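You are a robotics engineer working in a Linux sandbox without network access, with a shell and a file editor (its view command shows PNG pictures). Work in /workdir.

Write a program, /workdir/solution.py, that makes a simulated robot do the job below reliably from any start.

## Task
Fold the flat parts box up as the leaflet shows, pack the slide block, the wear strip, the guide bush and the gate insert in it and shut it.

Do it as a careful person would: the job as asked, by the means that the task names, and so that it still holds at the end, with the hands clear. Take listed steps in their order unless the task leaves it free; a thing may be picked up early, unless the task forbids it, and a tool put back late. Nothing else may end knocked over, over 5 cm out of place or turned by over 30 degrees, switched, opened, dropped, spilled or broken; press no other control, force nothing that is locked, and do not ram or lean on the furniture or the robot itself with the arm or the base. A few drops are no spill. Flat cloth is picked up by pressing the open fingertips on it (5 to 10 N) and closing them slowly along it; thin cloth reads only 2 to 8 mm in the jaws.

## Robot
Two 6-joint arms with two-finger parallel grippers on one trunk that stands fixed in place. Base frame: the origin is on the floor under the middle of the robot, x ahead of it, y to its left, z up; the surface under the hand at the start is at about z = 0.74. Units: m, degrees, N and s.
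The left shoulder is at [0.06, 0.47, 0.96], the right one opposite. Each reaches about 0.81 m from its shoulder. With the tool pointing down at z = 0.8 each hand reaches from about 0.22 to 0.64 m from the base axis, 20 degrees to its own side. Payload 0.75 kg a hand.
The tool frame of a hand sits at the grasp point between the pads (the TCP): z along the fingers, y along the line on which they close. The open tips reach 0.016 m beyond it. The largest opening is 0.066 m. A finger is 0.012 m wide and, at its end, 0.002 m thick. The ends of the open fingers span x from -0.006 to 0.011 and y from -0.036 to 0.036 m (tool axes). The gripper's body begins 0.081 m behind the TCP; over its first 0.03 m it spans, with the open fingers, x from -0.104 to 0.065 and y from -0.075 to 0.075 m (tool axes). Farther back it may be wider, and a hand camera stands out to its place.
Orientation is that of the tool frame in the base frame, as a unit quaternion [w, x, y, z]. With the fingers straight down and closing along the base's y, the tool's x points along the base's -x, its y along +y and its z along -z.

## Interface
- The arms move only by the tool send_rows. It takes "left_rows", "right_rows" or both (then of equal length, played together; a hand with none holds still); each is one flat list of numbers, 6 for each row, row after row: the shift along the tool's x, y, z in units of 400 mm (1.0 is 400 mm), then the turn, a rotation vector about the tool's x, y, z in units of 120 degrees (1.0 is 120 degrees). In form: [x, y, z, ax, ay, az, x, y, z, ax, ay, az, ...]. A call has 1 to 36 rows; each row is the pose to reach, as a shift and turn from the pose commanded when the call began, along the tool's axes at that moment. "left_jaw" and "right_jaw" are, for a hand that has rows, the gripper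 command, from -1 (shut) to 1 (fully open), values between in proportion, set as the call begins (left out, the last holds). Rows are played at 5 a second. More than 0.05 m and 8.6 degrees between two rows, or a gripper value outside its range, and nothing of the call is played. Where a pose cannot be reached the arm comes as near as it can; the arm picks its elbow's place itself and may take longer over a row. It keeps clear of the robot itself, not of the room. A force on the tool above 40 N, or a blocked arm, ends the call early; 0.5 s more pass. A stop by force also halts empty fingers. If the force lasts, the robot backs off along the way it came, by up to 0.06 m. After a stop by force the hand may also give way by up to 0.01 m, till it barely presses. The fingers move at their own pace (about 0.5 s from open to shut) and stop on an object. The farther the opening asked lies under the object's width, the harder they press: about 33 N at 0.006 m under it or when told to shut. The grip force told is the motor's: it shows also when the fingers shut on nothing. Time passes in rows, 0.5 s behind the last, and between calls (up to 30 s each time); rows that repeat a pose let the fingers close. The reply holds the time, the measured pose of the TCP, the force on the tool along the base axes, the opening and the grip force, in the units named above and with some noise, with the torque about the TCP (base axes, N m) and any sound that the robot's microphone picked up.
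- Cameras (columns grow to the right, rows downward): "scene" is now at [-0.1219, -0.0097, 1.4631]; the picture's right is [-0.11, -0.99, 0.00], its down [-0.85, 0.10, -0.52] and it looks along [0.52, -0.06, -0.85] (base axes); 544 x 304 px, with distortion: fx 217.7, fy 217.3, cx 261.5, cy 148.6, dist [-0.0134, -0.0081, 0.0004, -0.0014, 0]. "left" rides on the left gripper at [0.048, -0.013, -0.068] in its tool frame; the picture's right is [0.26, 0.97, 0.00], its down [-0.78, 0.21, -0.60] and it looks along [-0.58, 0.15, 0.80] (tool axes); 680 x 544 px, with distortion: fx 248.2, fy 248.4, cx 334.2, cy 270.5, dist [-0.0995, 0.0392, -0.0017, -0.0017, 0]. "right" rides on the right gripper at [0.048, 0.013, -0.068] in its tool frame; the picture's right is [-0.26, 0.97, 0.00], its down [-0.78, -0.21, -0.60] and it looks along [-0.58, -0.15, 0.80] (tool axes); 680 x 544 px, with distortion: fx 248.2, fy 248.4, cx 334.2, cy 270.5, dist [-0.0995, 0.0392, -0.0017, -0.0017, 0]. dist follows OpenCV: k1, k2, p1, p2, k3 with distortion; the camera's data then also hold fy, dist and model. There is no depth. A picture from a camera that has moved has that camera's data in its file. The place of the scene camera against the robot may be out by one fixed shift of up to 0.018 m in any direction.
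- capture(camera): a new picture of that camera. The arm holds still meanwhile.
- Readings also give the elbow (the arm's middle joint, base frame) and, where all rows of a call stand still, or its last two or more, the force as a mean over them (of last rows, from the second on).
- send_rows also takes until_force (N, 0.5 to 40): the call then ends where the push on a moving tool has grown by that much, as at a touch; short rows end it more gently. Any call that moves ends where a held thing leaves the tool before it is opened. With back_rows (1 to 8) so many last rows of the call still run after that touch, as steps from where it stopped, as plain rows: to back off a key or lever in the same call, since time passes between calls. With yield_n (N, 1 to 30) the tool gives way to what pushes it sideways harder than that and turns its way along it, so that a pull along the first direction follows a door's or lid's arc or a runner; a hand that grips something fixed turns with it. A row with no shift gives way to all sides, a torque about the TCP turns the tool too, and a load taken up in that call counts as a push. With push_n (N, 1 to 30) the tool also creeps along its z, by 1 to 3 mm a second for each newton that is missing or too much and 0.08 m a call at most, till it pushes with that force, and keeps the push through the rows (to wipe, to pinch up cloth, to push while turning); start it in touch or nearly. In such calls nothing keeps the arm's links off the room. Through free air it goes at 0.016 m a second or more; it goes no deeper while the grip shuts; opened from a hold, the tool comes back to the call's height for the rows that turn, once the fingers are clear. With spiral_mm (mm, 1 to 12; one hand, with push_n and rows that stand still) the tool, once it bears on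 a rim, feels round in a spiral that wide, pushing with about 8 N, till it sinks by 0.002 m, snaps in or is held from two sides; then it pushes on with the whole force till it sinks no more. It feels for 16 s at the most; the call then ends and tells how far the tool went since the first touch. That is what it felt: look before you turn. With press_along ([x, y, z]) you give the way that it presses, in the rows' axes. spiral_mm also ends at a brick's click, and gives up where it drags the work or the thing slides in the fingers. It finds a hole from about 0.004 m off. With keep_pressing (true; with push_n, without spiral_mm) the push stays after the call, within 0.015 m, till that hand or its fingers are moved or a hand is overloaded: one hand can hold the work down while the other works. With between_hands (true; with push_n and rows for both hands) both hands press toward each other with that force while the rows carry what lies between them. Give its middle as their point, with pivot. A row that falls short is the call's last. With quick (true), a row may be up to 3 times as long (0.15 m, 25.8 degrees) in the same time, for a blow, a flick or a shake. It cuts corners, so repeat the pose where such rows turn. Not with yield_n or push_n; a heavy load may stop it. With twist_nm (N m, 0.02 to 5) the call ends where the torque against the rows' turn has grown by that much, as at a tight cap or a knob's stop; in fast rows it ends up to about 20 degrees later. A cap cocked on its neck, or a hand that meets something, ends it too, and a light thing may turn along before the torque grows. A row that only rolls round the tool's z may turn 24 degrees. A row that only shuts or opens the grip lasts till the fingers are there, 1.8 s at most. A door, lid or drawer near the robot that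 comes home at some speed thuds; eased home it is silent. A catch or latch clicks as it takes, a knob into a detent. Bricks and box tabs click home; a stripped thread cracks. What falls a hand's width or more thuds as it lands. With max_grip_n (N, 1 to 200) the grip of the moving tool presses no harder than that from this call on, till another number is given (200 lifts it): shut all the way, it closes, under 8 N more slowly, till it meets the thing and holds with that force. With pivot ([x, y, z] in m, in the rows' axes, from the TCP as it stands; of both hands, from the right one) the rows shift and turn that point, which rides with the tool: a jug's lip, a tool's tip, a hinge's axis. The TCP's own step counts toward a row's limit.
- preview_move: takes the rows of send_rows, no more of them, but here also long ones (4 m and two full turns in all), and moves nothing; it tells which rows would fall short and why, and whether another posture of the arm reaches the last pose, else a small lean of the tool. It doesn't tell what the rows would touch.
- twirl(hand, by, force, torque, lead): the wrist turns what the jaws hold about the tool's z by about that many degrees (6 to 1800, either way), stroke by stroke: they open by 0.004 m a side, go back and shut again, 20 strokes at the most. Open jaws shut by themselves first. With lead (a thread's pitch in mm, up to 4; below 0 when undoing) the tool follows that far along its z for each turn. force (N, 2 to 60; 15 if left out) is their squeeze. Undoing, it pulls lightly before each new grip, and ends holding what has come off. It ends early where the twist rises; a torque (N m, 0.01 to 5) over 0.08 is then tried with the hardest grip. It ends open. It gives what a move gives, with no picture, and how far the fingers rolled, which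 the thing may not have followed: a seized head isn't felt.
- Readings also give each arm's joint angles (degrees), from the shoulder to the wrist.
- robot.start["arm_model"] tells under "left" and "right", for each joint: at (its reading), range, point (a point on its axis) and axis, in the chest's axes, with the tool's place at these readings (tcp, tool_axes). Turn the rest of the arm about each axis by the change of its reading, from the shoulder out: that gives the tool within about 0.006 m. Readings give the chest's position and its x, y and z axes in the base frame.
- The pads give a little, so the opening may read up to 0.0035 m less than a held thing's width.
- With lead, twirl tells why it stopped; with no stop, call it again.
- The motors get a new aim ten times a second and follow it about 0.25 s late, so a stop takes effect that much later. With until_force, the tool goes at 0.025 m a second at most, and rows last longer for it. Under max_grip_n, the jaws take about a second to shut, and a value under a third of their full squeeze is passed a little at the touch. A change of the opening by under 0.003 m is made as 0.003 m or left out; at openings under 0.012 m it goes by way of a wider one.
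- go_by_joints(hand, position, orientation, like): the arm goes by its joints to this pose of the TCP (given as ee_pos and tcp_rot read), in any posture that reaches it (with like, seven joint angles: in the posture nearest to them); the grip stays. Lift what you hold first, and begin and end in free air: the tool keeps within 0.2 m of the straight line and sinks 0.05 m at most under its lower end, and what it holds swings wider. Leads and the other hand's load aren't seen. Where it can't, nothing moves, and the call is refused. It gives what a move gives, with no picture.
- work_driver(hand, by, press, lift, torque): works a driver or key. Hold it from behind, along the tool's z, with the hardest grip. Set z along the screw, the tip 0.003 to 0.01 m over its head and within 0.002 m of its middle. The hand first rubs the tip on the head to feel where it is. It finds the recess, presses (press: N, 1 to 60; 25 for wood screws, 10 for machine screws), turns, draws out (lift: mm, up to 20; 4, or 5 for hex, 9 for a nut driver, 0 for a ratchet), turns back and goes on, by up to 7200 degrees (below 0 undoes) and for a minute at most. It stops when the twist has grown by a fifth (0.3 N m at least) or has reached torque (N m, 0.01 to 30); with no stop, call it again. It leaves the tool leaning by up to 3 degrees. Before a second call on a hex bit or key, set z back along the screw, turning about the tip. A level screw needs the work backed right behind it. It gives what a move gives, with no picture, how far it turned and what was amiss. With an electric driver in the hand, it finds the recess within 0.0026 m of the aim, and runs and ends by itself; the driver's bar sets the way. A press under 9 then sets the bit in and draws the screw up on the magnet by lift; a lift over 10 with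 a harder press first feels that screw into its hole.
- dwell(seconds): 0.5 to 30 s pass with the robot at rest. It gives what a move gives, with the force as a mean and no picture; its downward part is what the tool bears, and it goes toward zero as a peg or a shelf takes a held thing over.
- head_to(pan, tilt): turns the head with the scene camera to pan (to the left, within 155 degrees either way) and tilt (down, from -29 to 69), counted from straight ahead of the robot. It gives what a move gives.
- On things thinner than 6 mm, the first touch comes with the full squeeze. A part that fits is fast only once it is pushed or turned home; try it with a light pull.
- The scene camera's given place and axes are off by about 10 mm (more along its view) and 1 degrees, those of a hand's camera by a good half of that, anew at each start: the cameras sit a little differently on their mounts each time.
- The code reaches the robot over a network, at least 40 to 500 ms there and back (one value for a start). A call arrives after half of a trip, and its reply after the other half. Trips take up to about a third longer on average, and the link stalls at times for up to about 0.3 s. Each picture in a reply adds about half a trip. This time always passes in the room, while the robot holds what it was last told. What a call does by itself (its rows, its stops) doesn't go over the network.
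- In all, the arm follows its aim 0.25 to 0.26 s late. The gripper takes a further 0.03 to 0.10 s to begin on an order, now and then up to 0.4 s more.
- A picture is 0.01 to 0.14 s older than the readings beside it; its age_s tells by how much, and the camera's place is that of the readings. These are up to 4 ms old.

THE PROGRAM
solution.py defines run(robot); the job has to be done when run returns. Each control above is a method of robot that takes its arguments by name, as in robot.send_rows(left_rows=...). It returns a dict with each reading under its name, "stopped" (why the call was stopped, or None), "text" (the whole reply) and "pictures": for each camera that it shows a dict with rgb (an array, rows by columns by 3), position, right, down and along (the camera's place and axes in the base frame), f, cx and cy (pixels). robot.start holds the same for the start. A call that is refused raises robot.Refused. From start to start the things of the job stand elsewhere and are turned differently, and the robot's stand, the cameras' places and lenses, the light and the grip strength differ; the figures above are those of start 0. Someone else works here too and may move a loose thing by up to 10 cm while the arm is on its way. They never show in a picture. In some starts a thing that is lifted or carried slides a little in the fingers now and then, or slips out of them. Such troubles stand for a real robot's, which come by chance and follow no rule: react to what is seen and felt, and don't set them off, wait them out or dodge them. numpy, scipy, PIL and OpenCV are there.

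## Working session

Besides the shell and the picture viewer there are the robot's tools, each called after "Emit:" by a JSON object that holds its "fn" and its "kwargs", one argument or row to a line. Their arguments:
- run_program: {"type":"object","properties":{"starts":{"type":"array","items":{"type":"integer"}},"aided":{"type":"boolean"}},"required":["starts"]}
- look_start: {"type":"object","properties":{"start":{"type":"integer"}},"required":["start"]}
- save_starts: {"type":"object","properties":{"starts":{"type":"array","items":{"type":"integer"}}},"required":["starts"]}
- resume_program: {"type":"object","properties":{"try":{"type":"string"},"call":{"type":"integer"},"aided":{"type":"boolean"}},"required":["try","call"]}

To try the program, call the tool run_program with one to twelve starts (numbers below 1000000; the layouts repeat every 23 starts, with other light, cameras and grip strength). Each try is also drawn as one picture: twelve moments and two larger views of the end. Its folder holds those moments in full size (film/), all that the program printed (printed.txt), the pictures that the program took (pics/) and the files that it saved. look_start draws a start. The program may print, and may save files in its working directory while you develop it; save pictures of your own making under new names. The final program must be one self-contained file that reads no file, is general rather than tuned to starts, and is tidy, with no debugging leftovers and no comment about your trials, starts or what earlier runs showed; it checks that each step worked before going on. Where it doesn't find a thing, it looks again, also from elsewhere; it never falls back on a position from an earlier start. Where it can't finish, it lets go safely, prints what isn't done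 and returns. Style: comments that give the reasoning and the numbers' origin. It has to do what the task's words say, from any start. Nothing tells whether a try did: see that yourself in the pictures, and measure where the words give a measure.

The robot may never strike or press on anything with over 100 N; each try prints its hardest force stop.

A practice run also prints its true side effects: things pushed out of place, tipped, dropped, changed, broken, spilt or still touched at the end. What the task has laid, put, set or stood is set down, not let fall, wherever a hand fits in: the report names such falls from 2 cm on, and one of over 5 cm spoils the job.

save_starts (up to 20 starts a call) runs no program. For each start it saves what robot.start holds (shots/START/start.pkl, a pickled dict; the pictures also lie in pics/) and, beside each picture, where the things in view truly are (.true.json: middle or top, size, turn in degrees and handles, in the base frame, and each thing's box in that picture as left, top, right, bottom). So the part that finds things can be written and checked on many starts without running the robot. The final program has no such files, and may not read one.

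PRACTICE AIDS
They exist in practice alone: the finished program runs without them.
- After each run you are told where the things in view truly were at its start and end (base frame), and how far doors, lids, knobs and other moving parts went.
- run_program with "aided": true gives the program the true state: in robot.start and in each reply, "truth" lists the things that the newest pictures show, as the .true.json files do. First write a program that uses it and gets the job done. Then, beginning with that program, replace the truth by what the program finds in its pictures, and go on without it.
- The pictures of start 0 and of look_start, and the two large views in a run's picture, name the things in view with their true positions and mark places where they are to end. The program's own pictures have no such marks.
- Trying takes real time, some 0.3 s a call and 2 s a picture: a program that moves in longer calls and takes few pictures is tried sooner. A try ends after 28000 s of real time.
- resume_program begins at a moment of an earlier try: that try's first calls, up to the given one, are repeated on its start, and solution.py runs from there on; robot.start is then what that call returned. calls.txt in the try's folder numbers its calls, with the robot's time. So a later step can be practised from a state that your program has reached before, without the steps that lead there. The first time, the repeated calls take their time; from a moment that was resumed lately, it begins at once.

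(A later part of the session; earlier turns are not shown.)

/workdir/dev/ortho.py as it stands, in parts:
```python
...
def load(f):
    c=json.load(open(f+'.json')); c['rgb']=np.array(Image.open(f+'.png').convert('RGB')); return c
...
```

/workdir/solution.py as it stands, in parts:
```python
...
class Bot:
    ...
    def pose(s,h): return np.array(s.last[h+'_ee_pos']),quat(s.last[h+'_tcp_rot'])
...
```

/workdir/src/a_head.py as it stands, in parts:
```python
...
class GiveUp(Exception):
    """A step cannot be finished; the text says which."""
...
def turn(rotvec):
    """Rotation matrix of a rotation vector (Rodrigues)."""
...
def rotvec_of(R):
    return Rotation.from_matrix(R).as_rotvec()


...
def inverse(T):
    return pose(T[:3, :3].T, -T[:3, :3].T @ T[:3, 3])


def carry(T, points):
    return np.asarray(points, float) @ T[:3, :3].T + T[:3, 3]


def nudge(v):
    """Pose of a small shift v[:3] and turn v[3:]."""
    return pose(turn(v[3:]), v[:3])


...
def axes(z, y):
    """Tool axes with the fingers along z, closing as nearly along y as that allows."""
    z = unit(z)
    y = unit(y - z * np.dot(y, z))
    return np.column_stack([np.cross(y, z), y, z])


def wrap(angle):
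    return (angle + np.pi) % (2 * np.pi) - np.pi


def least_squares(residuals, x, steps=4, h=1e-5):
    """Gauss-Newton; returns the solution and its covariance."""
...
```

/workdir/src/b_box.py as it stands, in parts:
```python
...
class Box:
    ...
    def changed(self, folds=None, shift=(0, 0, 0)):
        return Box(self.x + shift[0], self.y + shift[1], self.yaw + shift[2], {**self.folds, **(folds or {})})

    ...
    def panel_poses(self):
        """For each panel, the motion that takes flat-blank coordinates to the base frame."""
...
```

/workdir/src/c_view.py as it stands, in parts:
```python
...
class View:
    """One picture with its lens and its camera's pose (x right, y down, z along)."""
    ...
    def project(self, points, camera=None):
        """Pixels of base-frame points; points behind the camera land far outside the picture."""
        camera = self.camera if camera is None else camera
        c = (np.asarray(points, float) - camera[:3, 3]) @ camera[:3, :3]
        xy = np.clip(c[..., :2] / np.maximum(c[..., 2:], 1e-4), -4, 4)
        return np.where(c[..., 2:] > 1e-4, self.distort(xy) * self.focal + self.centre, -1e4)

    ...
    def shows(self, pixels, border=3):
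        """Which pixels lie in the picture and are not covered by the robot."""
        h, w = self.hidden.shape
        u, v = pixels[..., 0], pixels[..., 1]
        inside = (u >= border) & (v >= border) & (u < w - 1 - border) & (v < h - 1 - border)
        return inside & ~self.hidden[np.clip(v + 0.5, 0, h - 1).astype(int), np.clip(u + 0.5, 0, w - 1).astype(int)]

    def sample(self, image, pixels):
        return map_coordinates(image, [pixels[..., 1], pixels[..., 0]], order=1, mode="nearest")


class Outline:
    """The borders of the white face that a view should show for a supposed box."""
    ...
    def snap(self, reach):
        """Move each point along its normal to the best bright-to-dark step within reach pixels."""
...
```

```bash
cd /workdir; cat > src/d_arm.py <<'E'
# ---------------------------------------------------------------- the arms
# Link sizes and joint ranges follow from robot.start["arm_model"].
UPPER_ARM, ELBOW_SET, FOREARM, HAND = 0.3059, 11.31 * DEG, 0.300, 0.1997
RANGES = np.radians([[-175, 175], [-104, 70], [2, 178], [-175, 175], [-105, 126], [-175, 175]])
# Friction leaves each joint this far short of its aim, and gravity this far beyond it
# (aim against reading, measured over free moves).
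DEAD_BAND = np.radians([0.1, 0.78, 0.35, 0.17, 0.25, 0.17])
SAG = np.radians([0, 0.5, -0.2, 0, 0.2, 0])
OPEN = 66 * MM
# Middle of a fingertip's end in tool axes, the jaws shut; the end is 10 mm wide.
TIP = np.array([3.2, 0, 16]) * MM


def finger(side, opening=OPEN):
    """End of the inner face of the finger on the tool's +y (1) or -y (-1) side."""
    return TIP + Y * side * opening / 2


def placed(point, R, at=TIP):
    """Tool pose with axes R that brings the tool point `at` to a point."""
    return pose(R, point - R @ at)


def between(A, B, share):
    return pose(A[:3, :3] @ turn(share * rotvec_of(A[:3, :3].T @ B[:3, :3])), A[:3, 3] + share * (B[:3, 3] - A[:3, 3]))


def apart(A, B):
    return np.linalg.norm(A[:3, 3] - B[:3, 3]), np.linalg.norm(rotvec_of(A[:3, :3].T @ B[:3, :3]))


def line(A, B, step=10 * MM):
    """Poses from just after A to B, a step (or 0.6 degrees for each of its mm) apart."""
    shift, angle = apart(A, B)
    n = int(max(shift / step, angle / min(7 * DEG, step * 10)) + 0.999) or 1
    return [between(A, B, k / n) for k in range(1, n + 1)]


class Arm:
    """One arm: its kinematics, what calibration found, and what it was last told."""

    def __init__(self, name):
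        self.name = name
        self.side = 1 if name == "left" else -1
        self.shoulder = np.array([0.06, 0.47 * self.side, 0.96])
        g = self.side
        view = np.column_stack([[0.256 * g, 0.9667, 0], [-0.7757, 0.2055 * g, -0.5968], [-0.577, 0.1526 * g, 0.8024]])
        self.mount = pose(Rotation.from_matrix(view).as_matrix(), [0.0475, -0.0127 * g, -0.0673])
        self.zero_errors = np.zeros(6)   # true joint angles less their readings
        self.mount_error = np.zeros(6)
        self.lead = np.zeros(6)          # how far the aim is set ahead, against friction
        self.trim = np.zeros(6)
        self.told = self.aim = self.aim_joints = self.joints = self.read_pose = self.force = self.width = None

    def forward(self, q):
        g = -self.side
        R = turn(Z * g * q[0])
        elbow = self.shoulder + R @ turn(Y * (q[1] + ELBOW_SET)) @ Z * UPPER_ARM
        R = R @ turn(Y * (q[1] + q[2]))
        wrist = elbow + R[:, 2] * FOREARM
        R = R @ turn(Z * g * q[3]) @ turn(Y * q[4]) @ turn(Z * g * q[5])
        return pose(R, wrist + R[:, 2] * HAND)

    def solve(self, T):
        """True joint angles for a tool pose, elbow up and wrist bent down; None if out of reach."""
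        g = -self.side
        w = T[:3, 3] - T[:3, 2] * HAND - self.shoulder
        d = np.linalg.norm(w)
        if not 0.1 < d < UPPER_ARM + FOREARM - 0.2 * MM:
            return None
        heading, pitch = np.arctan2(w[1], w[0]), np.arctan2(np.hypot(w[0], w[1]), w[2])
        q2 = pitch - np.arccos((UPPER_ARM ** 2 + d * d - FOREARM ** 2) / (2 * UPPER_ARM * d)) - ELBOW_SET
        q3 = pitch + np.arccos((FOREARM ** 2 + d * d - UPPER_ARM ** 2) / (2 * FOREARM * d)) - q2
        M = (turn(Z * heading) @ turn(Y * (q2 + q3))).T @ T[:3, :3]
        return np.array([g * heading, q2, q3, g * np.arctan2(M[1, 2], M[0, 2]), np.arccos(np.clip(M[2, 2], -1, 1)),
                         g * np.arctan2(M[2, 1], -M[2, 0])])

    def ease(self, T):
        """How far (radians) a pose keeps from the joints' stops and from the stretched elbow and wrist."""
        q = self.solve(T)
        if q is None:
            return -1.0
        q = q - self.zero_errors
        return min((q - RANGES[:, 0]).min(), (RANGES[:, 1] - q).min(), q[2] - 22 * DEG, q[4] - 8 * DEG)

    def read(self, reply):
        w, x, y, z = reply[self.name + "_tcp_rot"]
        self.read_pose = pose(Rotation.from_quat([x, y, z, w]).as_matrix(), reply[self.name + "_ee_pos"])
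        self.joints = np.radians(np.delete(reply[self.name + "_joint angles"], 2))
        self.force = np.array(reply.get(self.name + "_mean force", reply[self.name + "_force"]))
        self.width = reply[self.name + "_width"]

    def corrected(self, joints, read_pose, zero_errors):
        return self.forward(joints + zero_errors) @ inverse(self.forward(joints)) @ read_pose

    @property
    def tool(self):
        """Where the tool truly is."""
        return self.corrected(self.joints, self.read_pose, self.zero_errors)

    @property
    def camera(self):
        return self.tool @ self.mount @ nudge(self.mount_error)

    def order_for(self, T):
        """The pose to ask for so that the tool, coming from its last aim, truly gets to T."""
        q = self.solve(T)
        if q is None:
            raise GiveUp(f"the {self.name} hand cannot reach {np.round(T[:3, 3], 3)}")
        if self.aim_joints is not None:
            self.lead = np.clip(self.lead + 4 * (q - self.aim_joints), -DEAD_BAND, DEAD_BAND)
        self.aim, self.aim_joints = T, q
        return self.forward(q - self.zero_errors - SAG + self.lead + self.trim)

    def correct(self):
        """Shift the joints' aims by what the readings still lack."""
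        lack = self.aim_joints - self.solve(self.tool)
        off = np.abs(lack) > np.radians([0.05, 0.06, 0.08, 0.15, 0.15, 0.4])
        pulling = self.lead * np.sign(lack) > 0.5 * DEAD_BAND
        self.trim = np.clip(self.trim + lack * (off & pulling), -1.5 * DEG, 1.5 * DEG)
        self.lead = np.where(off & ~pulling, DEAD_BAND * np.sign(lack), self.lead)


class Hands:
    """Sends the moves of both arms and keeps their readings."""

    def __init__(self, robot):
        self.robot = robot
        self.left, self.right = self.arms = Arm("left"), Arm("right")
        self.take(robot.start)
        for arm in self.arms:
            self.restart(arm)

    def take(self, reply):
        self.reply = reply
        for arm in self.arms:
            arm.read(reply)

    def restart(self, arm):
        """After a stop the robot counts rows from where the hand stands."""
        arm.told, arm.aim, arm.aim_joints = arm.read_pose, arm.tool, arm.joints + arm.zero_errors
        arm.lead, arm.trim = np.zeros(6), np.zeros(6)

    def go(self, arm, T):
        """Travel through free air, by the joints."""
        arm.trim = np.zeros(6)
        order = arm.order_for(T)
        x, y, z, w = Rotation.from_matrix(order[:3, :3]).as_quat()
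        self.take(self.robot.go_by_joints(hand=arm.name, position=order[:3, 3].tolist(), orientation=[w, x, y, z],
                                          like=np.insert(np.degrees(arm.aim_joints), 2, 0).tolist()))
        arm.told = order
        if self.reply["stopped"]:
            self.restart(arm)
            raise GiveUp(f"the {arm.name} arm was stopped on its way: {self.reply['stopped']}")

    def play(self, paths, jaws=None, **options):
        """Play tool poses (one list for each arm that moves) at five a second; False if stopped."""
        n = max(len(path) for path in paths.values())
        for first in range(0, n, 36):
            call = dict(options)
            for arm, path in paths.items():
                rows = []
                for k in range(first, min(first + 36, n)):
                    order = arm.order_for(path[min(k, len(path) - 1)])
                    step = inverse(arm.told) @ order
                    rows += [*(step[:3, 3] / 0.4), *(rotvec_of(step[:3, :3]) / (120 * DEG))]
                arm.told = order
                call[arm.name + "_rows"] = [float(r) for r in rows]
                if jaws and arm in jaws:
                    call[arm.name + "_jaw"] = float(np.clip(2 * jaws[arm] / OPEN - 1, -1, 1))
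            self.take(self.robot.send_rows(**call))
            if self.reply["stopped"] or "out of reach" in self.reply["text"]:
                for arm in paths:
                    self.restart(arm)
                return False
        return True

    def move(self, arm, *poses, step=10 * MM, jaw=None, **options):
        """Straight lines through the poses."""
        path = [arm.aim]
        for T in poses:
            path += line(path[-1], T, step)
        return self.play({arm: path[1:]}, None if jaw is None else {arm: jaw}, **options)

    def set_jaws(self, arm, opening, **options):
        self.play({arm: [arm.aim]}, {arm: opening}, **options)

    def lag(self, arm, at=TIP):
        """From where a tool point is to where it was sent."""
        return carry(arm.aim, at) - carry(arm.tool, at)

    def settle(self, arm, at=TIP, within=1.2 * MM):
        """In free air: work off what friction has left of the last move."""
        for _ in range(4):
            if np.linalg.norm(self.lag(arm, at)) < within:
                break
            arm.correct()
            self.play({arm: [arm.aim]})

    def look(self, arm):
        view = View(self.robot.capture(camera=arm.name)["pictures"][arm.name])
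        view.camera = arm.camera
        return view
E
cat > dev/dbg.py <<'E'
import pickle, time, json
np.set_printoptions(precision=1,suppress=True,linewidth=200)
LOG=open('log.txt','w')
def log(*a): print(*a,file=LOG); LOG.flush()
SHORT={'right side':'RS','left side':'LS','back wall':'BW','front wall':'FW','wall top':'WT','inner wall':'IW','right back ear':'RBE','left back ear':'LBE','right front ear':'RFE','left front ear':'LFE','lid':'LID','lid flap':'FLAP','right lid wing':'RW','left lid wing':'LW'}
TRUE={'right side':'right side','left side':'left side','back wall':'back','front wall':'front','wall top':'top','inner wall':'inner','right back ear':'right back ear','left back ear':'left back ear','right front ear':'right front ear','left front ear':'left front ear','lid':'lid','lid flap':'flap','right lid wing':'right wing','left lid wing':'left wing'}
def tstr(r):
    o=[]
    for t in r.get('truth') or []:
        n=t['name'].replace('flat parts box','').strip()
        if n=='': o.insert(0,'[%.0f %.0f %.0f y%d t%s]'%(*(np.array(t['centre'])*1000),t['yaw'],t['tilt']))
        elif 'now' in t and abs(t['now'])>1.5: o.append('%s=%d'%(SHORT[n],round(t['now'])))
    return ' '.join(o)
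def true_box(r,old=None):
    T={t['name'].replace('flat parts box','').strip():t for t in r.get('truth') or []}
    if '' not in T: return old
    t=T['']; yaw=t['yaw']*DEG
    f=dict(old.folds) if old else {}
    f.update({TRUE[n]:t['now']*DEG for n,t in T.items() if n in TRUE})
    return Box(T['']['centre'][0],T['']['centre'][1],yaw,f)
E
cat > dev/build.sh <<'E'
#!/bin/bash
# build.sh exp.py : sources + debug helpers + experiment
cd /workdir; for f in src/[a-y]_*.py dev/dbg.py "$@"; do cat $f; echo; echo; done > solution.py; python3 -m py_compile solution.py && rm -rf __pycache__
E
chmod +x dev/build.sh
cat > /tmp/exp.py <<'E'
def run(robot):
    H=Hands(robot); rng=np.random.default_rng(0)
    def rep(tag,a): log(tag,a.name[0],'lag',H.lag(a)/MM,'dq',np.round((a.aim_joints-a.solve(a.tool))/DEG,2).tolist(),'lead',a.lead/DEAD_BAND,'t %.1f'%H.reply['time'])
    for a,c,z in ((H.right,[.38,-.25,.83],-Z),(H.left,[.33,-.17,.83],[.28,-.66,-.7]),(H.left,[.42,.15,.86],-Z)):
        if a is H.left: H.go(H.right,placed([.3,-.42,1.05],axes(-Z,Y)))
        else: H.go(H.left,placed([.3,.33,1.05],axes(-Z,Y)))
        log(H.reply['text'][:300])
        for k in range(5):
            R=axes(z,turn(Z*rng.uniform(-.6,.6))@(Y if z[2]==-1 else np.array([-.92,-.39,0])*-1))
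            T=placed(np.array(c)+rng.uniform(-.03,.03,3),R)
            if a.ease(T)<0: R=R@turn(Z*np.pi); T=placed(carry(T,TIP),R)
            if k<2: H.go(a,T)
            else: H.move(a,T)
            rep('go' if k<2 else 'move',a)
            if k in(0,2): H.take(robot.dwell(seconds=3)); rep(' dwell',a)
            for i in range(3):
                a.correct(); H.play({a:[a.aim]}); rep('  corr',a)
        for d in (X,Z,Y,-X,-Z,-Y):
            H.move(a,pose(None,d*.006)@a.aim); rep('small',a)
E
dev/build.sh /tmp/exp.py
```

```text
(no output)
```

Emit:
{"fn": "run_program", "kwargs": {
  "starts": [0],
  "aided": true
}}

```text
start 0: the program ran to its end; ended at 114 s after 87 calls; force stops 0; side effects: none; picture: runs/014_start0/film.png
truly, at the start (base frame, m): flat parts box middle [0.352, -0.146, 0.741], turned -98.0 degrees; slide block middle [0.473, 0.059, 0.761], turned 160.0 degrees; flat parts box inside top [0.354, -0.146, 0.743], turned -98.0 degrees; wear strip middle [0.417, 0.172, 0.76], turned 160.0 degrees; guide bush middle [0.387, 0.091, 0.761], turned 160.0 degrees; gate insert middle [0.503, 0.14, 0.76], turned 160.0 degrees; flat parts box right side middle [0.336, -0.261, 0.741], turned to 0.0 degrees (shut 90.0, open 0.0); flat parts box back wall middle [0.448, -0.159, 0.741], turned to -0.0 degrees (shut 90.0, open 0.0); flat parts box right back ear middle [0.431, -0.274, 0.741], turned to 0.0 degrees (shut 90.0, open 0.0); flat parts box front wall middle [0.257, -0.132, 0.741], turned to -0.0 degrees (shut 90.0, open 0.0); flat parts box right front ear middle [0.239, -0.247, 0.741], turned to -0.0 degrees (shut 90.0, open 0.0); grey kit board middle [0.449, 0.123, 0.746], turned 160.0 degrees; flat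 parts box wall top middle [0.23, -0.128, 0.741], turned to -0.0 degrees (shut 90.0, open 0.0); flat parts box left side middle [0.369, -0.031, 0.741], turned to 0.0 degrees (shut 90.0, open 0.0); flat parts box lid middle [0.538, -0.172, 0.741], turned to 0.0 degrees (shut 90.0, open 0.0); flat parts box right lid wing middle [0.526, -0.277, 0.741], turned to 0.0 degrees (shut 90.0, open 0.0)
truly, at the end (base frame, m): flat parts box middle [0.352, -0.146, 0.741], turned -98.0 degrees; slide block middle [0.473, 0.059, 0.761], turned 160.0 degrees; flat parts box inside top [0.354, -0.146, 0.743], turned -98.0 degrees; wear strip middle [0.417, 0.172, 0.76], turned 160.0 degrees; guide bush middle [0.387, 0.091, 0.761], turned 160.0 degrees; gate insert middle [0.503, 0.14, 0.76], turned 160.0 degrees; grey kit board middle [0.449, 0.123, 0.746], turned 160.0 degrees; flat parts box left back ear middle [0.464, -0.045, 0.741], turned to 0.0 degrees (shut 90.0, open 0.0); flat parts box left side middle [0.369, -0.031, 0.741], turned to 0.0 degrees (shut 90.0, open 0.0); flat parts box left front ear middle [0.272, -0.017, 0.741], turned to -0.0 degrees (shut 90.0, open 0.0); flat parts box left lid wing middle [0.556, -0.068, 0.741], turned to 0.0 degrees (shut 90.0, open 0.0); flat parts box back wall middle [0.448, -0.159, 0.741], turned to -0.0 degrees (shut 90.0, open 0.0); flat parts box lid middle [0.538, -0.172, 0.741], turned to 0.0 degrees (shut 90.0, open 0.0); flat parts box front wall middle [0.257, -0.132, 0.741], turned to -0.0 degrees (shut 90.0, open 0.0); flat parts box wall top middle [0.23, -0.128, 0.741], turned to -0.0 degrees (shut 90.0, open 0.0); flat parts box right side middle [0.336, -0.261, 0.741], turned to 0.0 degrees (shut 90.0, open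 0.0)
truly, parts that move: flat parts box right side turns from 90 (shut) to 0 (open) degrees: 0 at the start, 0 to 0 on the way, 0 at the end; flat parts box back wall turns from 90 (shut) to 0 (open) degrees: -0 at the start, -0 to -0 on the way, -0 at the end; flat parts box right back ear turns from 90 (shut) to 0 (open) degrees: 0 at the start, 0 to 0 on the way, 0 at the end; flat parts box front wall turns from 90 (shut) to 0 (open) degrees: -0 at the start, -0 to -0 on the way, -0 at the end; flat parts box right front ear turns from 90 (shut) to 0 (open) degrees: -0 at the start, -0 to -0 on the way, -0 at the end; flat parts box wall top turns from 90 (shut) to 0 (open) degrees: -0 at the start, -0 to -0 on the way, -0 at the end; flat parts box left side turns from 90 (shut) to 0 (open) degrees: 0 at the start, 0 to 0 on the way, 0 at the end; flat parts box lid turns from 90 (shut) to 0 (open) degrees: 0 at the start, 0 to 0 on the way, 0 at the end
```

```bash
cd /workdir; cat runs/014_start0/log.txt | cut -c1-130 | sed -n '1,200p' | grep -v '^left_\|^right_'
```

```text
time: 1.4
go r lag [3.5 2.2 4.4] dq [-0.02, -0.38, -0.54, 0.06, 0.25, -0.19] lead [-1.  1.  1.  0. -1. -1.] t 3.0
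 dwell r lag [4.2 2.6 5.6] dq [-0.06, -0.52, -0.64, 0.13, 0.35, -0.16] lead [-1.  1.  1.  0. -1. -1.] t 6.8
  corr r lag [3.3 3.5 4.4] dq [0.25, -0.33, -0.62, -0.15, 0.23, 0.46] lead [-1. -1. -1.  0.  1. -1.] t 7.7
  corr r lag [-0.6  1.1 -0.8] dq [0.23, 0.06, 0.11, -0.07, -0.27, 0.26] lead [ 1. -1. -1. -1.  1.  1.] t 8.7
  corr r lag [0.2 0.2 0.6] dq [-0.11, -0.09, -0.01, 0.28, -0.01, -0.32] lead [ 1.  1.  1. -1. -1.  1.] t 9.6
go r lag [3.7 2.9 6.5] dq [-0.03, -0.41, -0.82, 0.19, 0.42, -0.11] lead [ 1.  1. -1. -1.  1. -1.] t 10.9
  corr r lag [0.2 0.  2.5] dq [-0.0, -0.44, 0.14, -0.03, -0.06, -0.07] lead [ 1. -1. -1.  1.  1. -1.] t 11.8
  corr r lag [ 0.4 -0.  -0.9] dq [-0.04, 0.15, -0.03, -0.0, -0.12, -0.01] lead [ 1. -1.  1.  1.  1. -1.] t 12.8
  corr r lag [2.3 0.4 1. ] dq [-0.15, -0.08, -0.11, 0.04, -0.32, -0.15] lead [ 1.  1.  1.  1.  1. -1.] t 13.7
move r lag [0.4 1.6 0.6] dq [0.2, -0.09, -0.01, -0.11, -0.26, 0.14] lead [ 1.   1.  -0.3  1.  -1.   1. ] t 15.5
 dwell r lag [-0.   0.7  0.6] dq [0.18, -0.18, 0.16, -0.24, -0.27, 0.19] lead [ 1.   1.  -0.3  1.  -1.   1. ] t 19.2
  corr r lag [-0.5 -1.1 -0.8] dq [-0.02, 0.06, 0.1, -0.17, 0.06, 0.06] lead [ 1. -1.  1. -1. -1.  1.] t 20.1
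  corr r lag [-0.6 -1.1 -0.9] dq [-0.05, 0.12, 0.01, -0.09, 0.19, -0.02] lead [ 1. -1.  1. -1. -1.  1.] t 21.1
  corr r lag [ 0.1 -0.  -0.1] dq [-0.09, 0.04, -0.04, 0.2, 0.03, -0.12] lead [-1.  1.  1. -1.  1.  1.] t 22.0
move r lag [-1.9 -1.4 -1.8] dq [-0.17, 0.23, 0.08, 0.41, 0.3, 0.06] lead [ 1. -1.  1. -1. -1. -1.] t 24.0
  corr r lag [ 0.9 -0.7 -1. ] dq [-0.26, 0.18, -0.06, 0.2, -0.07, 0.1] lead [-1.  1.  1.  1.  1. -1.] t 25.2
  corr r lag [0.9 1.  0.9] dq [-0.06, -0.04, -0.18, 0.21, 0.01, 0.05] lead [-1.  1.  1.  1.  1. -1.] t 26.1
  corr r lag [0.6 1.1 1.8] dq [0.23, -0.34, 0.11, -0.34, -0.28, 0.25] lead [-1.  1. -1.  1.  1. -1.] t 27.1
move r lag [0.8 0.1 1.3] dq [0.06, -0.15, -0.08, -0.24, 0.06, -0.39] lead [-1. -1. -1.  1.  1. -1.] t 28.8
  corr r lag [ 0.3 -0.2 -0.2] dq [0.07, 0.09, -0.09, -0.27, 0.08, -0.02] lead [ 1. -1. -1. -1.  1. -1.] t 29.8
  corr r lag [-0.5  0.1 -0.4] dq [0.06, 0.14, -0.13, -0.04, 0.24, 0.19] lead [ 1.  1. -1. -1.  1. -1.] t 30.7
  corr r lag [-0.8  1.   0.3] dq [0.09, -0.15, 0.19, 0.22, -0.22, 0.28] lead [ 1.  1. -1. -1.  1. -1.] t 31.7
small r lag [-1.1  1.1  0.7] dq [0.12, -0.23, 0.22, 0.22, -0.18, 0.2] lead [-1.  1. -1. -1.  1. -1.] t 32.7
small r lag [-2.8  0.5 -0.6] dq [0.17, -0.15, 0.39, 0.23, -0.07, 0.25] lead [-1. -1. -1. -1.  1. -1.] t 33.6
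small r lag [-1.6  1.   0.8] dq [0.13, -0.26, 0.24, 0.27, -0.06, 0.07] lead [ 1.  1. -1. -1.  1.  1.] t 34.8
small r lag [-2.9  0.3  0.2] dq [0.18, -0.32, 0.48, 0.18, -0.09, 0.28] lead [ 1. -1.  1. -1. -1.  1.] t 35.7
small r lag [-1.4  0.8  0.7] dq [0.12, -0.29, 0.32, 0.22, -0.22, 0.08] lead [ 1.  1.  1. -1. -1.  1.] t 36.7
small r lag [-3.1  0.9 -0.8] dq [0.3, -0.25, 0.61, 0.14, -0.4, 0.31] lead [-1. -1.  1. -1. -1. -1.] t 37.6
time: 39.3
go l lag [ 3.3 -4.2 12.8] dq [-0.18, -0.61, -0.89, 0.52, 0.28, -0.12] lead [ 1.  1. -1. -1. -1. -1.] t 41.7
 dwell l lag [ 2.8 -3.3 12.5] dq [-0.17, -0.72, -0.67, 0.55, 0.31, -0.05] lead [ 1.  1. -1. -1. -1. -1.] t 45.5
  corr l lag [ 1.4 -1.1  8. ] dq [-0.05, -0.65, -0.07, -0.2, 0.08, 0.19] lead [-1. -1. -1.  1.  1. -1.] t 46.6
  corr l lag [ 0.2 -0.7  3.2] dq [-0.0, -0.26, 0.04, 0.06, -0.14, 0.31] lead [-1. -1. -1. -1.  1. -1.] t 47.5
  corr l lag [-0.  -0.1  0.5] dq [-0.01, -0.05, 0.04, 0.14, -0.09, 0.15] lead [-1. -1. -1. -1.  1. -1.] t 48.5
go l lag [ 0.2 -5.2 16.4] dq [0.06, -1.12, -0.37, 1.01, -0.29, -0.92] lead [-1. -1.  1.  1.  1.  1.] t 49.8
  corr l lag [ 1.1 -1.6  3.3] dq [0.02, -0.07, -0.31, -0.52, -0.1, -0.49] lead [ 1. -1. -1.  1. -1. -1.] t 50.7
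  corr l lag [ 1.1 -0.   0.4] dq [-0.08, 0.06, -0.2, -0.07, 0.16, -0.28] lead [ 1. -1. -1. -1. -1. -1.] t 51.7
  corr l lag [ 1.1  0.5 -1.8] dq [-0.07, 0.23, -0.21, -0.37, 0.25, 0.32] lead [-1. -1. -1. -1.  1. -1.] t 52.6
move l lag [ 1.7  1.  -4.8] dq [-0.05, 0.52, -0.22, -1.14, 0.03, 0.38] lead [-1.  1. -1.  1.  1.  1.] t 54.4
 dwell l lag [ 1.4  1.4 -5. ] dq [-0.01, 0.42, 0.07, -1.37, -0.24, 0.59] lead [-1.  1. -1.  1.  1.  1.] t 58.2
  corr l lag [ 1.   1.6 -2.7] dq [-0.02, 0.12, 0.17, -1.08, -0.03, 0.07] lead [-1.  1. -1. -1. -1.  1.] t 59.1
  corr l lag [ 0.4 -0.7  1.6] dq [-0.06, -0.04, -0.16, 0.61, 0.03, -0.91] lead [-1.  1.  1. -1. -1.  1.] t 60.1
  corr l lag [-0.4  0.4  2.5] dq [0.01, -0.33, 0.06, 0.08, 0.4, 0.01] lead [-1.  1. -1.  1. -1. -1.] t 61.0
move l lag [-1.  -2.4  3.3] dq [0.11, -0.08, -0.28, 0.38, -0.07, -0.07] lead [ 1.  1. -1. -1.  1. -1.] t 62.8
  corr l lag [ 0.8 -0.5  2.4] dq [-0.08, -0.14, -0.08, 0.34, -0.04, -0.23] lead [ 1. -1. -1.  1.  1. -1.] t 63.7
  corr l lag [ 2.   1.  -0.1] dq [-0.09, 0.0, 0.02, -0.88, -0.02, 0.55] lead [-1. -1. -1.  1.  1. -1.] t 64.9
  corr l lag [ 0.4  1.  -1.3] dq [-0.01, -0.0, 0.25, -0.43, -0.19, 0.09] lead [-1. -1. -1. -1.  1.  1.] t 65.9
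move l lag [-1.4 -0.4  2.7] dq [0.21, -0.36, 0.18, -1.02, 0.05, 0.72] lead [-1. -1.  1.  1. -1.  1.] t 67.4
  corr l lag [-0.7 -1.2 -0.3] dq [0.13, 0.16, -0.24, -0.34, 0.03, -0.55] lead [ 1. -1.  1. -1. -1.  1.] t 68.4
  corr l lag [ 0.2  0.6 -2. ] dq [-0.04, 0.21, -0.17, -0.09, 0.3, -0.69] lead [ 1.  1. -1. -1. -1. -1.] t 69.3
  corr l lag [ 1.   0.8 -2.1] dq [-0.2, 0.2, -0.02, 1.12, 0.01, -0.99] lead [ 1.  1. -1. -1.  1. -1.] t 70.3
small l lag [ 0.6  1.5 -3.1] dq [-0.13, 0.18, 0.17, 0.31, -0.08, -0.24] lead [-1.  1. -1.  1.  1. -1.] t 71.2
small l lag [0.5 0.9 1.9] dq [-0.05, -0.34, 0.36, -0.09, -0.16, 0.21] lead [-1. -1. -1. -1.  1.  1.] t 72.2
small l lag [0.5 1.4 1.3] dq [-0.01, -0.31, 0.27, -0.88, 0.09, 1.0] lead [-1. -1.  1.  1. -1. -1.] t 73.1
small l lag [0.2 1.3 0.8] dq [-0.05, -0.28, 0.31, -0.22, 0.06, -0.04] lead [ 1. -1.  1. -1. -1.  1.] t 74.1
small l lag [-0.3  1.6 -4.7] dq [-0.11, 0.33, -0.01, 0.6, 0.34, -0.65] lead [ 1.  1.  1.  1. -1. -1.] t 75.1
small l lag [-0.5  1.3 -3.5] dq [-0.08, 0.18, 0.23, 0.83, -0.06, -0.73] lead [ 1.  1. -1. -1.  1.  1.] t 76.0
time: 77.0
go l lag [ 2.  -3.4  8.4] dq [0.18, -0.64, -0.68, -0.07, 0.43, 0.09] lead [-1. -1.  1. -1.  1.  1.] t 78.9
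 dwell l lag [ 2.6 -4.   8.1] dq [0.15, -0.51, -0.84, 0.02, 0.38, 0.02] lead [-1. -1.  1. -1.  1.  1.] t 82.7
  corr l lag [ 2.9 -4.1  4.3] dq [0.06, -0.35, -0.32, 0.2, -0.62, -0.15] lead [ 1. -1. -1. -1.  1.  1.] t 83.6
  corr l lag [ 0.7 -0.9 -0.9] dq [0.02, 0.17, -0.1, 0.0, -0.23, -0.22] lead [ 1. -1. -1.  1. -1.  1.] t 84.6
  corr l lag [ 0.3  1.  -1.4] dq [-0.04, 0.14, 0.05, -0.18, -0.03, -0.2] lead [ 1.  1. -1.  1. -1.  1.] t 85.5
go l lag [ 3.4 -1.8  8.4] dq [-0.03, -0.69, -0.48, -0.18, -0.0, -0.09] lead [-1.  1. -1.  1.  1. -1.] t 86.8
  corr l lag [ 1.5 -0.9  6.6] dq [0.05, -0.84, 0.17, -0.2, -0.33, -0.01] lead [-1. -1. -1. -1.  1. -1.] t 87.7
  corr l lag [-0.6 -0.8  0.6] dq [0.08, 0.04, -0.19, 0.07, 0.24, 0.29] lead [-1. -1.  1. -1. -1. -1.] t 88.7
  corr l lag [-0.5 -0.9 -1. ] dq [0.08, 0.05, 0.11, 0.1, -0.23, 0.28] lead [ 1. -1. -1. -1.  1. -1.] t 89.7
move l lag [-1.6 -0.6  0.5] dq [0.05, -0.19, 0.25, 0.28, -0.04, -0.17] lead [-1. -1.  1. -1. -1. -1.] t 91.2
 dwell l lag [-1.6 -0.8  0.1] dq [0.07, -0.14, 0.23, 0.28, -0.08, -0.15] lead [-1. -1.  1. -1. -1. -1.] t 95.0
  corr l lag [-0.4 -1.5  0.1] dq [0.08, 0.22, -0.41, 0.22, 0.35, 0.25] lead [ 1. -1.  1.  1. -1. -1.] t 95.9
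  corr l lag [ 0.9 -0.1 -0.1] dq [0.08, 0.25, -0.41, -0.34, 0.3, 0.33] lead [ 1.  1. -1.  1.  1. -1.] t 96.9
  corr l lag [ 0.7  1.3 -1.3] dq [-0.25, 0.09, 0.11, 0.16, -0.15, 0.16] lead [ 1.  1. -1. -1.  1. -1.] t 97.8
move l lag [-0.6  0.7 -1.5] dq [-0.01, -0.04, 0.39, 0.0, -0.35, 0.33] lead [ 1. -1.  1. -1. -1.  1.] t 100.6
  corr l lag [0.4 0.2 0.6] dq [-0.02, 0.03, -0.19, -0.07, 0.25, 0.35] lead [ 1. -1.  1. -1. -1.  1.] t 101.5
  corr l lag [ 0.5  0.2 -0.6] dq [-0.07, 0.08, -0.02, 0.0, -0.06, 0.28] lead [ 1. -1. -1. -1.  1.  1.] t 102.5
  corr l lag [ 0.1  0.6 -0.6] dq [-0.03, 0.05, 0.03, -0.07, 0.01, -0.13] lead [-1.  1. -1. -1.  1.  1.] t 103.4
move l lag [2.6 0.5 0.4] dq [-0.23, 0.4, -0.83, -0.02, 0.58, -0.09] lead [-1.  1. -1. -1.  1. -1.] t 105.4
  corr l lag [-1.3  1.2  0.6] dq [-0.06, -0.69, 1.13, 0.13, -0.84, 0.03] lead [-1.  1. -1. -1.  1. -1.] t 106.3
  corr l lag [-1.6 -0.3  2.2] dq [0.09, -0.66, 0.76, 0.13, -0.49, 0.18] lead [-1. -1.  1. -1. -1. -1.] t 107.3
  corr l lag [-1.4 -0.7  0.4] dq [0.12, -0.32, 0.49, 0.11, -0.41, 0.22] lead [ 1. -1.  1. -1. -1. -1.] t 108.2
small l lag [-1.5 -0.7 -2.7] dq [0.18, 0.31, -0.02, -0.04, 0.03, 0.33] lead [-1.  1. -1. -1.  1. -1.] t 109.2
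small l lag [-1.  -1.6 -0.4] dq [0.17, -0.09, 0.23, 0.11, -0.38, 0.26] lead [-1. -1. -1. -1.  1. -1.] t 110.2
small l lag [-0.4 -0.1 -0.5] dq [0.0, 0.06, -0.0, 0.08, 0.04, -0.01] lead [-1. -1.  1. -1. -1. -1.] t 111.1
small l lag [-1.1 -0.7 -0.4] dq [0.08, 0.08, -0.07, 0.16, 0.17, 0.15] lead [ 1. -1.  1. -1. -1.  1.] t 112.1
small l lag [ 0.1 -1.2 -1.7] dq [0.07, 0.48, -0.53, 0.06, 0.3, -0.04] lead [ 1.  1.  1. -1. -1.  1.] t 113.0
small l lag [-1.6 -2.3 -1.9] dq [0.29, 0.39, -0.33, 0.06, 0.19, 0.17] lead [ 1.  1. -1. -1.  1.  1.] t 114.0
```

```bash
cd /workdir; python3 - <<'E'
s=open('src/d_arm.py').read()
s=s.replace('''# Friction leaves each joint this far short of its aim, and gravity this far beyond it
# (aim against reading, measured over free moves).
DEAD_BAND = np.radians([0.1, 0.78, 0.35, 0.17, 0.25, 0.17])
SAG = np.radians([0, 0.5, -0.2, 0, 0.2, 0])
''','''# Friction leaves each joint this far short of its aim, and gravity pulls it this far beyond it
# for each metre that the hand stands out from it (aim against reading, over free moves).
DEAD_BAND = np.radians([0.1, 0.75, 0.35, 0.17, 0.25, 0.17])
SAG = np.radians([0, 2.5, 1.7, 1.0, 1.0, 0])
''')
s=s.replace('''    def solve(self, T):''','''    def jacobian(self, q, at):
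        """Shift of a tool point (rows 0 to 2) and turn of the tool (3 to 5) for each joint."""
        T = self.forward(q)
        moved = [self.forward(q + 1e-4 * e) for e in np.eye(6)]
        return np.column_stack([np.r_[carry(M, at) - carry(T, at), rotvec_of(M[:3, :3] @ T[:3, :3].T)] for M in moved]) / 1e-4

    def solve(self, T):''')
s=s.replace('''        return self.forward(q - self.zero_errors - SAG + self.lead + self.trim)
''','''        levers = -self.jacobian(q, -0.09 * Z)[2]
        return self.forward(q - self.zero_errors - SAG * levers + self.lead + self.trim)
''')
a=s.index('    def correct(self):'); b=s.index('class Hands')
s=s[:a]+'''    def correct(self, at):
        """Shift the joints' aims by what the readings still lack; a degree counts as a millimetre."""
        tool = self.tool
        weights = np.r_[[1 / MM] * 3, [1 / DEG] * 3]
        J = self.jacobian(self.aim_joints, at) * weights[:, None]
        miss = np.r_[carry(self.aim, at) - carry(tool, at), rotvec_of(self.aim[:3, :3] @ tool[:3, :3].T)] * weights
        lack = np.linalg.solve(J.T @ J + np.eye(6) / DEG ** 2, J.T @ miss)
        off = np.abs(lack) * np.linalg.norm(J, axis=0) > 0.4
        pulling = self.lead * np.sign(lack) > 0.5 * DEAD_BAND
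        self.trim = np.clip(self.trim + lack * (off & pulling), -1.5 * DEG, 1.5 * DEG)
        self.lead = np.where(off & ~pulling, DEAD_BAND * np.sign(lack), self.lead)


'''+s[b:]
s=s.replace("arm.correct()","arm.correct(at)")
open('src/d_arm.py','w').write(s)
E
cat > src/e_see.py <<'E'
# ---------------------------------------------------------------- finding and following the box
GRID = 4 * MM
MAP_X, MAP_Y = np.arange(0.0, 0.95, GRID), np.arange(-0.8, 0.5, GRID)


def top_view(view, image, height=TABLE):
    """An image of a view laid onto a level plane (rows along x, columns along y), and where it is valid."""
    gx, gy = np.meshgrid(MAP_X, MAP_Y, indexing="ij")
    pixels = view.project(np.stack([gx, gy, 0 * gx + height], -1))
    u = pixels.astype(np.float32)
    return cv2.remap(image, u[..., 0], u[..., 1], cv2.INTER_LINEAR), view.shows(pixels)


def paleness(view):
    """Top view of how much less yellow than the table's wood each place is: 0 wood, 1 card."""
    rgb, valid = top_view(view, view.rgb.astype(np.float32))
    tint = np.log((rgb[..., 2] + 5) / (rgb[..., 0] + 5))
    middle = valid & (np.abs(MAP_X - 0.48) < 0.2)[:, None] & (np.abs(MAP_Y + 0.2) < 0.35)
    wood, card = np.percentile(tint[middle], [20, 85])
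    return (tint - wood) / (card - wood), rgb, valid


def stamp(outlines, yaw, size):
    """Outlines (mm) turned by yaw, filled on a square of map cells with the origin in its middle."""
    image = np.zeros((size, size), np.uint8)
    for outline in outlines:
        cells = np.array(outline) * MM @ turn(Z * yaw)[:2, :2].T / GRID + size // 2
        cv2.fillPoly(image, [np.round(cells[:, ::-1] * 16).astype(np.int32)], 1, shift=4)
    return image


def best_stamp(evidence, outlines, yaws, size):
    """Place (x, y, yaw) where outlines hold most positive evidence and a 20 mm band round them least."""
    best = (-np.inf,)
    for yaw in yaws:
        inside = stamp(outlines, yaw, size)
        template = 2.0 * inside - cv2.dilate(inside, np.ones((11, 11), np.uint8))
        template[cv2.erode(inside, np.ones((11, 11), np.uint8)) > 0] = 0.3
        fit = cv2.filter2D(evidence.astype(np.float32), -1, template.astype(np.float32), borderType=cv2.BORDER_CONSTANT)
        i, j = np.unravel_index(fit.argmax(), fit.shape)
        best = max(best, (fit[i, j] / np.abs(template).sum(), MAP_X[i], MAP_Y[j], yaw))
    return best


def find_blank(view):
    """The flat blank in a scene picture, or None."""
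    pale, rgb, valid = paleness(view)
    bright = rgb[..., 2] > 0.62 * np.percentile(rgb[..., 2][valid], 97)
    evidence = np.where(bright, np.clip(4 * (pale - 0.5), -1, 1), -1) * valid
    outlines = [piece for name in PANELS for piece in PANELS[name][3]]
    match, x, y, yaw = best_stamp(evidence, outlines, np.radians(np.arange(-180, 180, 3)), 171)
    return Box(x, y, yaw) if match > 0.4 else None


def align_camera(view, box, slack):
    """Correct a view's camera so that the box's borders fit; returns how many do, and the covariance.

    A coarse search over shifts of up to `slack` on the table comes first, as the blank has many
    parallel edges that a local fit could confuse."""
    outline = Outline(view, box)
    if len(outline.local) < 40:
        return 0, None
    level = cv2.GaussianBlur(np.log(view.blue + 10), (0, 0), 2)

    def contrast(shift):
        u = view.project(carry(box.changed(shift=shift).frame, outline.local))
        step = view.sample(level, u - 4 * outline.normals) - view.sample(level, u + 4 * outline.normals)
        return np.sum(np.clip(step, -0.5, 0.5) * view.shows(u))

    shifts = np.arange(-slack, slack + MM, 5 * MM)
    turns = np.arange(-slack, slack + MM, 15 * MM) * 3.5
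    shift = max(((dx, dy, da) for dx in shifts for dy in shifts for da in turns), key=contrast)
    view.camera = box.frame @ inverse(box.changed(shift=shift).frame) @ view.camera
    poses = box.panel_poses()
    for reach in (16, 10, 6, 4, 3, 2):
        outline = Outline(view, box)
        outline.snap(reach)
        x = np.zeros(6)
        for _ in range(3):
            weights = 1 / np.hypot(1, outline.misfit(poses, view.camera @ nudge(x)) * 3 / reach)
            x, covariance = least_squares(
                lambda x: np.r_[outline.misfit(poses, view.camera @ nudge(x)) * weights, x[:3] / 0.01, x[3:] / 0.05], x, 1)
        view.camera = view.camera @ nudge(x)
    return np.mean(outline.found & (np.abs(outline.offset) < 1)), covariance


def finger_edges():
    """Points on the three straight borders that each open fingertip shows its hand's camera."""
    edges = []
    for s in (1, -1):
        near, far = finger(s) + 4.9 * MM * X, finger(s) - 5 * MM * X
        inner, outer = np.array([-0.34, 0.09 * s, -1]) * MM, np.array([0.23, 0.37 * s, -1]) * MM
        back = near + 1.6 * MM * s * Y
        edges += [(near - 2 * MM * X, far + 2 * MM * X), (far + 3 * inner, far + 38 * inner), (back + 2 * outer, back + 20 * outer)]
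    return np.array([np.linspace(a, b, 12) for a, b in edges]) + 0.3 * MM * Z


class FingerPicture:
    """The black fingers against the brightest background that any of a hand's pictures had."""

    def __init__(self, arm, views):
        self.arm, self.view, self.points = arm, views[0], finger_edges()
        self.image = cv2.GaussianBlur(np.max([v.rgb.mean(2) for v in views], 0), (0, 0), 0.7)
        shifts = np.stack(np.meshgrid(*[np.arange(-n, n + 1, 2) * MM for n in (12, 12, 30)]), -1).reshape(-1, 3)
        self.mount_error = np.r_[max(shifts, key=self.contrast), 0, 0, 0]
        for reach in (6, 3):
            pixels, self.normals = self.borders(self.mount_error)
            steps = np.arange(-reach, reach + 0.1, 0.25)
            level = self.view.sample(self.image, pixels[:, :, None] + steps[:, None] * self.normals[:, :, None])
            self.targets = pixels + steps[2:-2][np.abs(level[..., 4:] - level[..., :-4]).argmax(-1)][..., None] * self.normals
            self.mount_error, _ = least_squares(lambda x: np.r_[self.misfit(x), x / MOUNT_SPREAD], self.mount_error)

    def borders(self, mount_error):
        pixels = self.view.project(self.points, self.arm.mount @ nudge(mount_error))
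        along = pixels[:, -1:] - pixels[:, :1]
        return pixels, along[..., ::-1] * [1, -1] / np.linalg.norm(along, axis=-1, keepdims=True)

    def contrast(self, shift):
        pixels, normals = self.borders(np.r_[shift, 0, 0, 0])
        return np.abs(self.view.sample(self.image, pixels + 4 * normals) - self.view.sample(self.image, pixels - 4 * normals)).sum()

    def misfit(self, mount_error):
        miss = np.sum((self.borders(mount_error)[0] - self.targets) * self.normals, -1).ravel()
        return miss / (1 + miss ** 2) ** 0.25


# How far the joints' zeros and a camera's seat may be out: the robot's description gives 2 to 6
# degrees at the hand, and about 6 mm (more along the view) and 0.6 degrees at the mount.
ZERO_SPREAD = np.radians([1.2, 1.2, 1.2, 3, 3, 3])
MOUNT_SPREAD = np.r_[4 * MM, 4 * MM, 10 * MM, [0.7 * DEG] * 3]


class Sighting:
    """A hand camera's pose as the flat blank showed it, beside the readings of that moment."""

    def __init__(self, arm, view, box, covariance):
        self.arm, self.joints, self.read_pose = arm, arm.joints, arm.read_pose
        self.camera_in_box = inverse(box.frame) @ view.camera
        spread = 4 * covariance + np.diag([0.4 * MM] * 3 + [0.12 * DEG] * 3) ** 2
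        self.weights = np.linalg.inv(np.linalg.cholesky(spread))

    def misfit(self, box, errors):
        tool = self.arm.corrected(self.joints, self.read_pose, errors[:6])
        miss = inverse(box.frame @ self.camera_in_box) @ tool @ self.arm.mount @ nudge(errors[6:])
        miss = self.weights @ np.r_[miss[:3, 3], rotvec_of(miss[:3, :3])]
        return miss / (1 + miss @ miss / 16) ** 0.25


def adjust(arms, box, sightings, fingers):
    """Fit the joints' zeros, the cameras' seats and the blank's place to all sightings at once."""
    def residuals(x):
        errors = dict(zip(arms, x[3:].reshape(-1, 12)))
        moved = box.changed(shift=x[:3])
        return np.concatenate([x[:3] / [0.03, 0.03, 0.1], x[3:] / np.tile(np.r_[ZERO_SPREAD, MOUNT_SPREAD], len(arms))]
                              + [s.misfit(moved, errors[s.arm]) for s in sightings]
                              + [f.misfit(errors[f.arm][6:]) for f in fingers])

    x, _ = least_squares(residuals, np.concatenate([np.zeros(3)] + [np.r_[a.zero_errors, a.mount_error] for a in arms]), 3)
    for arm, errors in zip(arms, x[3:].reshape(-1, 12)):
        arm.zero_errors, arm.mount_error = errors[:6], errors[6:]
    return box.changed(shift=x[:3])
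E
cat > dev/load.py <<'E'
import glob,pickle,sys,json,time
for f in sorted(glob.glob('/workdir/src/[a-y]_*.py')): exec(open(f).read())
np.set_printoptions(precision=1,suppress=True,linewidth=200)
from PIL import Image
def pic(f):
    c=json.load(open(f+'.json')); c['rgb']=np.array(Image.open(f+'.png').convert('RGB')); return c
def things(s):
    T={}
    for c in ['scene','right','left']:
        for t in json.load(open(f'/workdir/shots/{s}/pics/000_{c}.true.json'))['things']: T.setdefault(t['name'],t)
    return T
def draw(v,o,sc=1):
    im=cv2.resize(v.rgb,None,fx=sc,fy=sc,interpolation=cv2.INTER_CUBIC).copy()
    for u,f,d in zip(o.pixels,o.found,o.offset): cv2.circle(im,tuple(int(round(k)) for k in (u+.5)*sc-.5),1,(0,200,0) if f and abs(d)<1 else (255,0,0),-1)
    return im
E
cat > /tmp/t.py <<'E'
exec(open('/workdir/dev/load.py').read())
bs=best_stamp
def best_stamp(*a):
    r=bs(*a); print('%.2f'%r[0],end=' '); return r
for s in range(23):
    st=pickle.load(open(f'shots/{s}/start.pkl','rb')); t0=time.time(); b=find_blank(View(st['pictures']['scene'])); t=things(s)['flat parts box']
    print(s,None if b is None else np.array([(b.x-t['centre'][0])/MM,(b.y-t['centre'][1])/MM,wrap(b.yaw-t['yaw']*DEG)/DEG]),'%.1fs'%(time.time()-t0))
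E
python3 /tmp/t.py
```

```text
0.78 0 [24. -6. -1.] 1.0s
0.70 1 [23.  4. -2.] 1.0s
0.90 2 [ 6. -5.  0.] 1.0s
0.73 3 [-17.  14.   1.] 1.0s
0.68 4 [23.  4.  1.] 1.0s
0.83 5 [38. -6.  2.] 0.9s
0.73 6 [  1. -17.   1.] 1.0s
0.71 7 [ -5. -11.   0.] 1.0s
0.88 8 [ 3.  7. -1.] 1.0s
0.71 9 [-18.   9.  -1.] 1.0s
0.70 10 [0. 9. 0.] 1.0s
0.71 11 [ 19. -16.  -1.] 1.0s
0.58 12 [10. 25.  0.] 1.0s
0.78 13 [20. 20.  1.] 1.0s
0.75 14 [ 24. -17.   2.] 1.0s
0.83 15 [-15.  11.   1.] 1.0s
0.91 16 [-13.   1.  -1.] 1.0s
0.84 17 [19.  4. -1.] 1.0s
0.72 18 [ 40. -39.  -2.] 1.0s
0.66 19 [14. -5. -3.] 1.0s
0.71 20 [33. -1.  1.] 1.0s
0.71 21 [-7. -8. -1.] 1.0s
0.83 22 [12.  5.  2.] 1.0s
```

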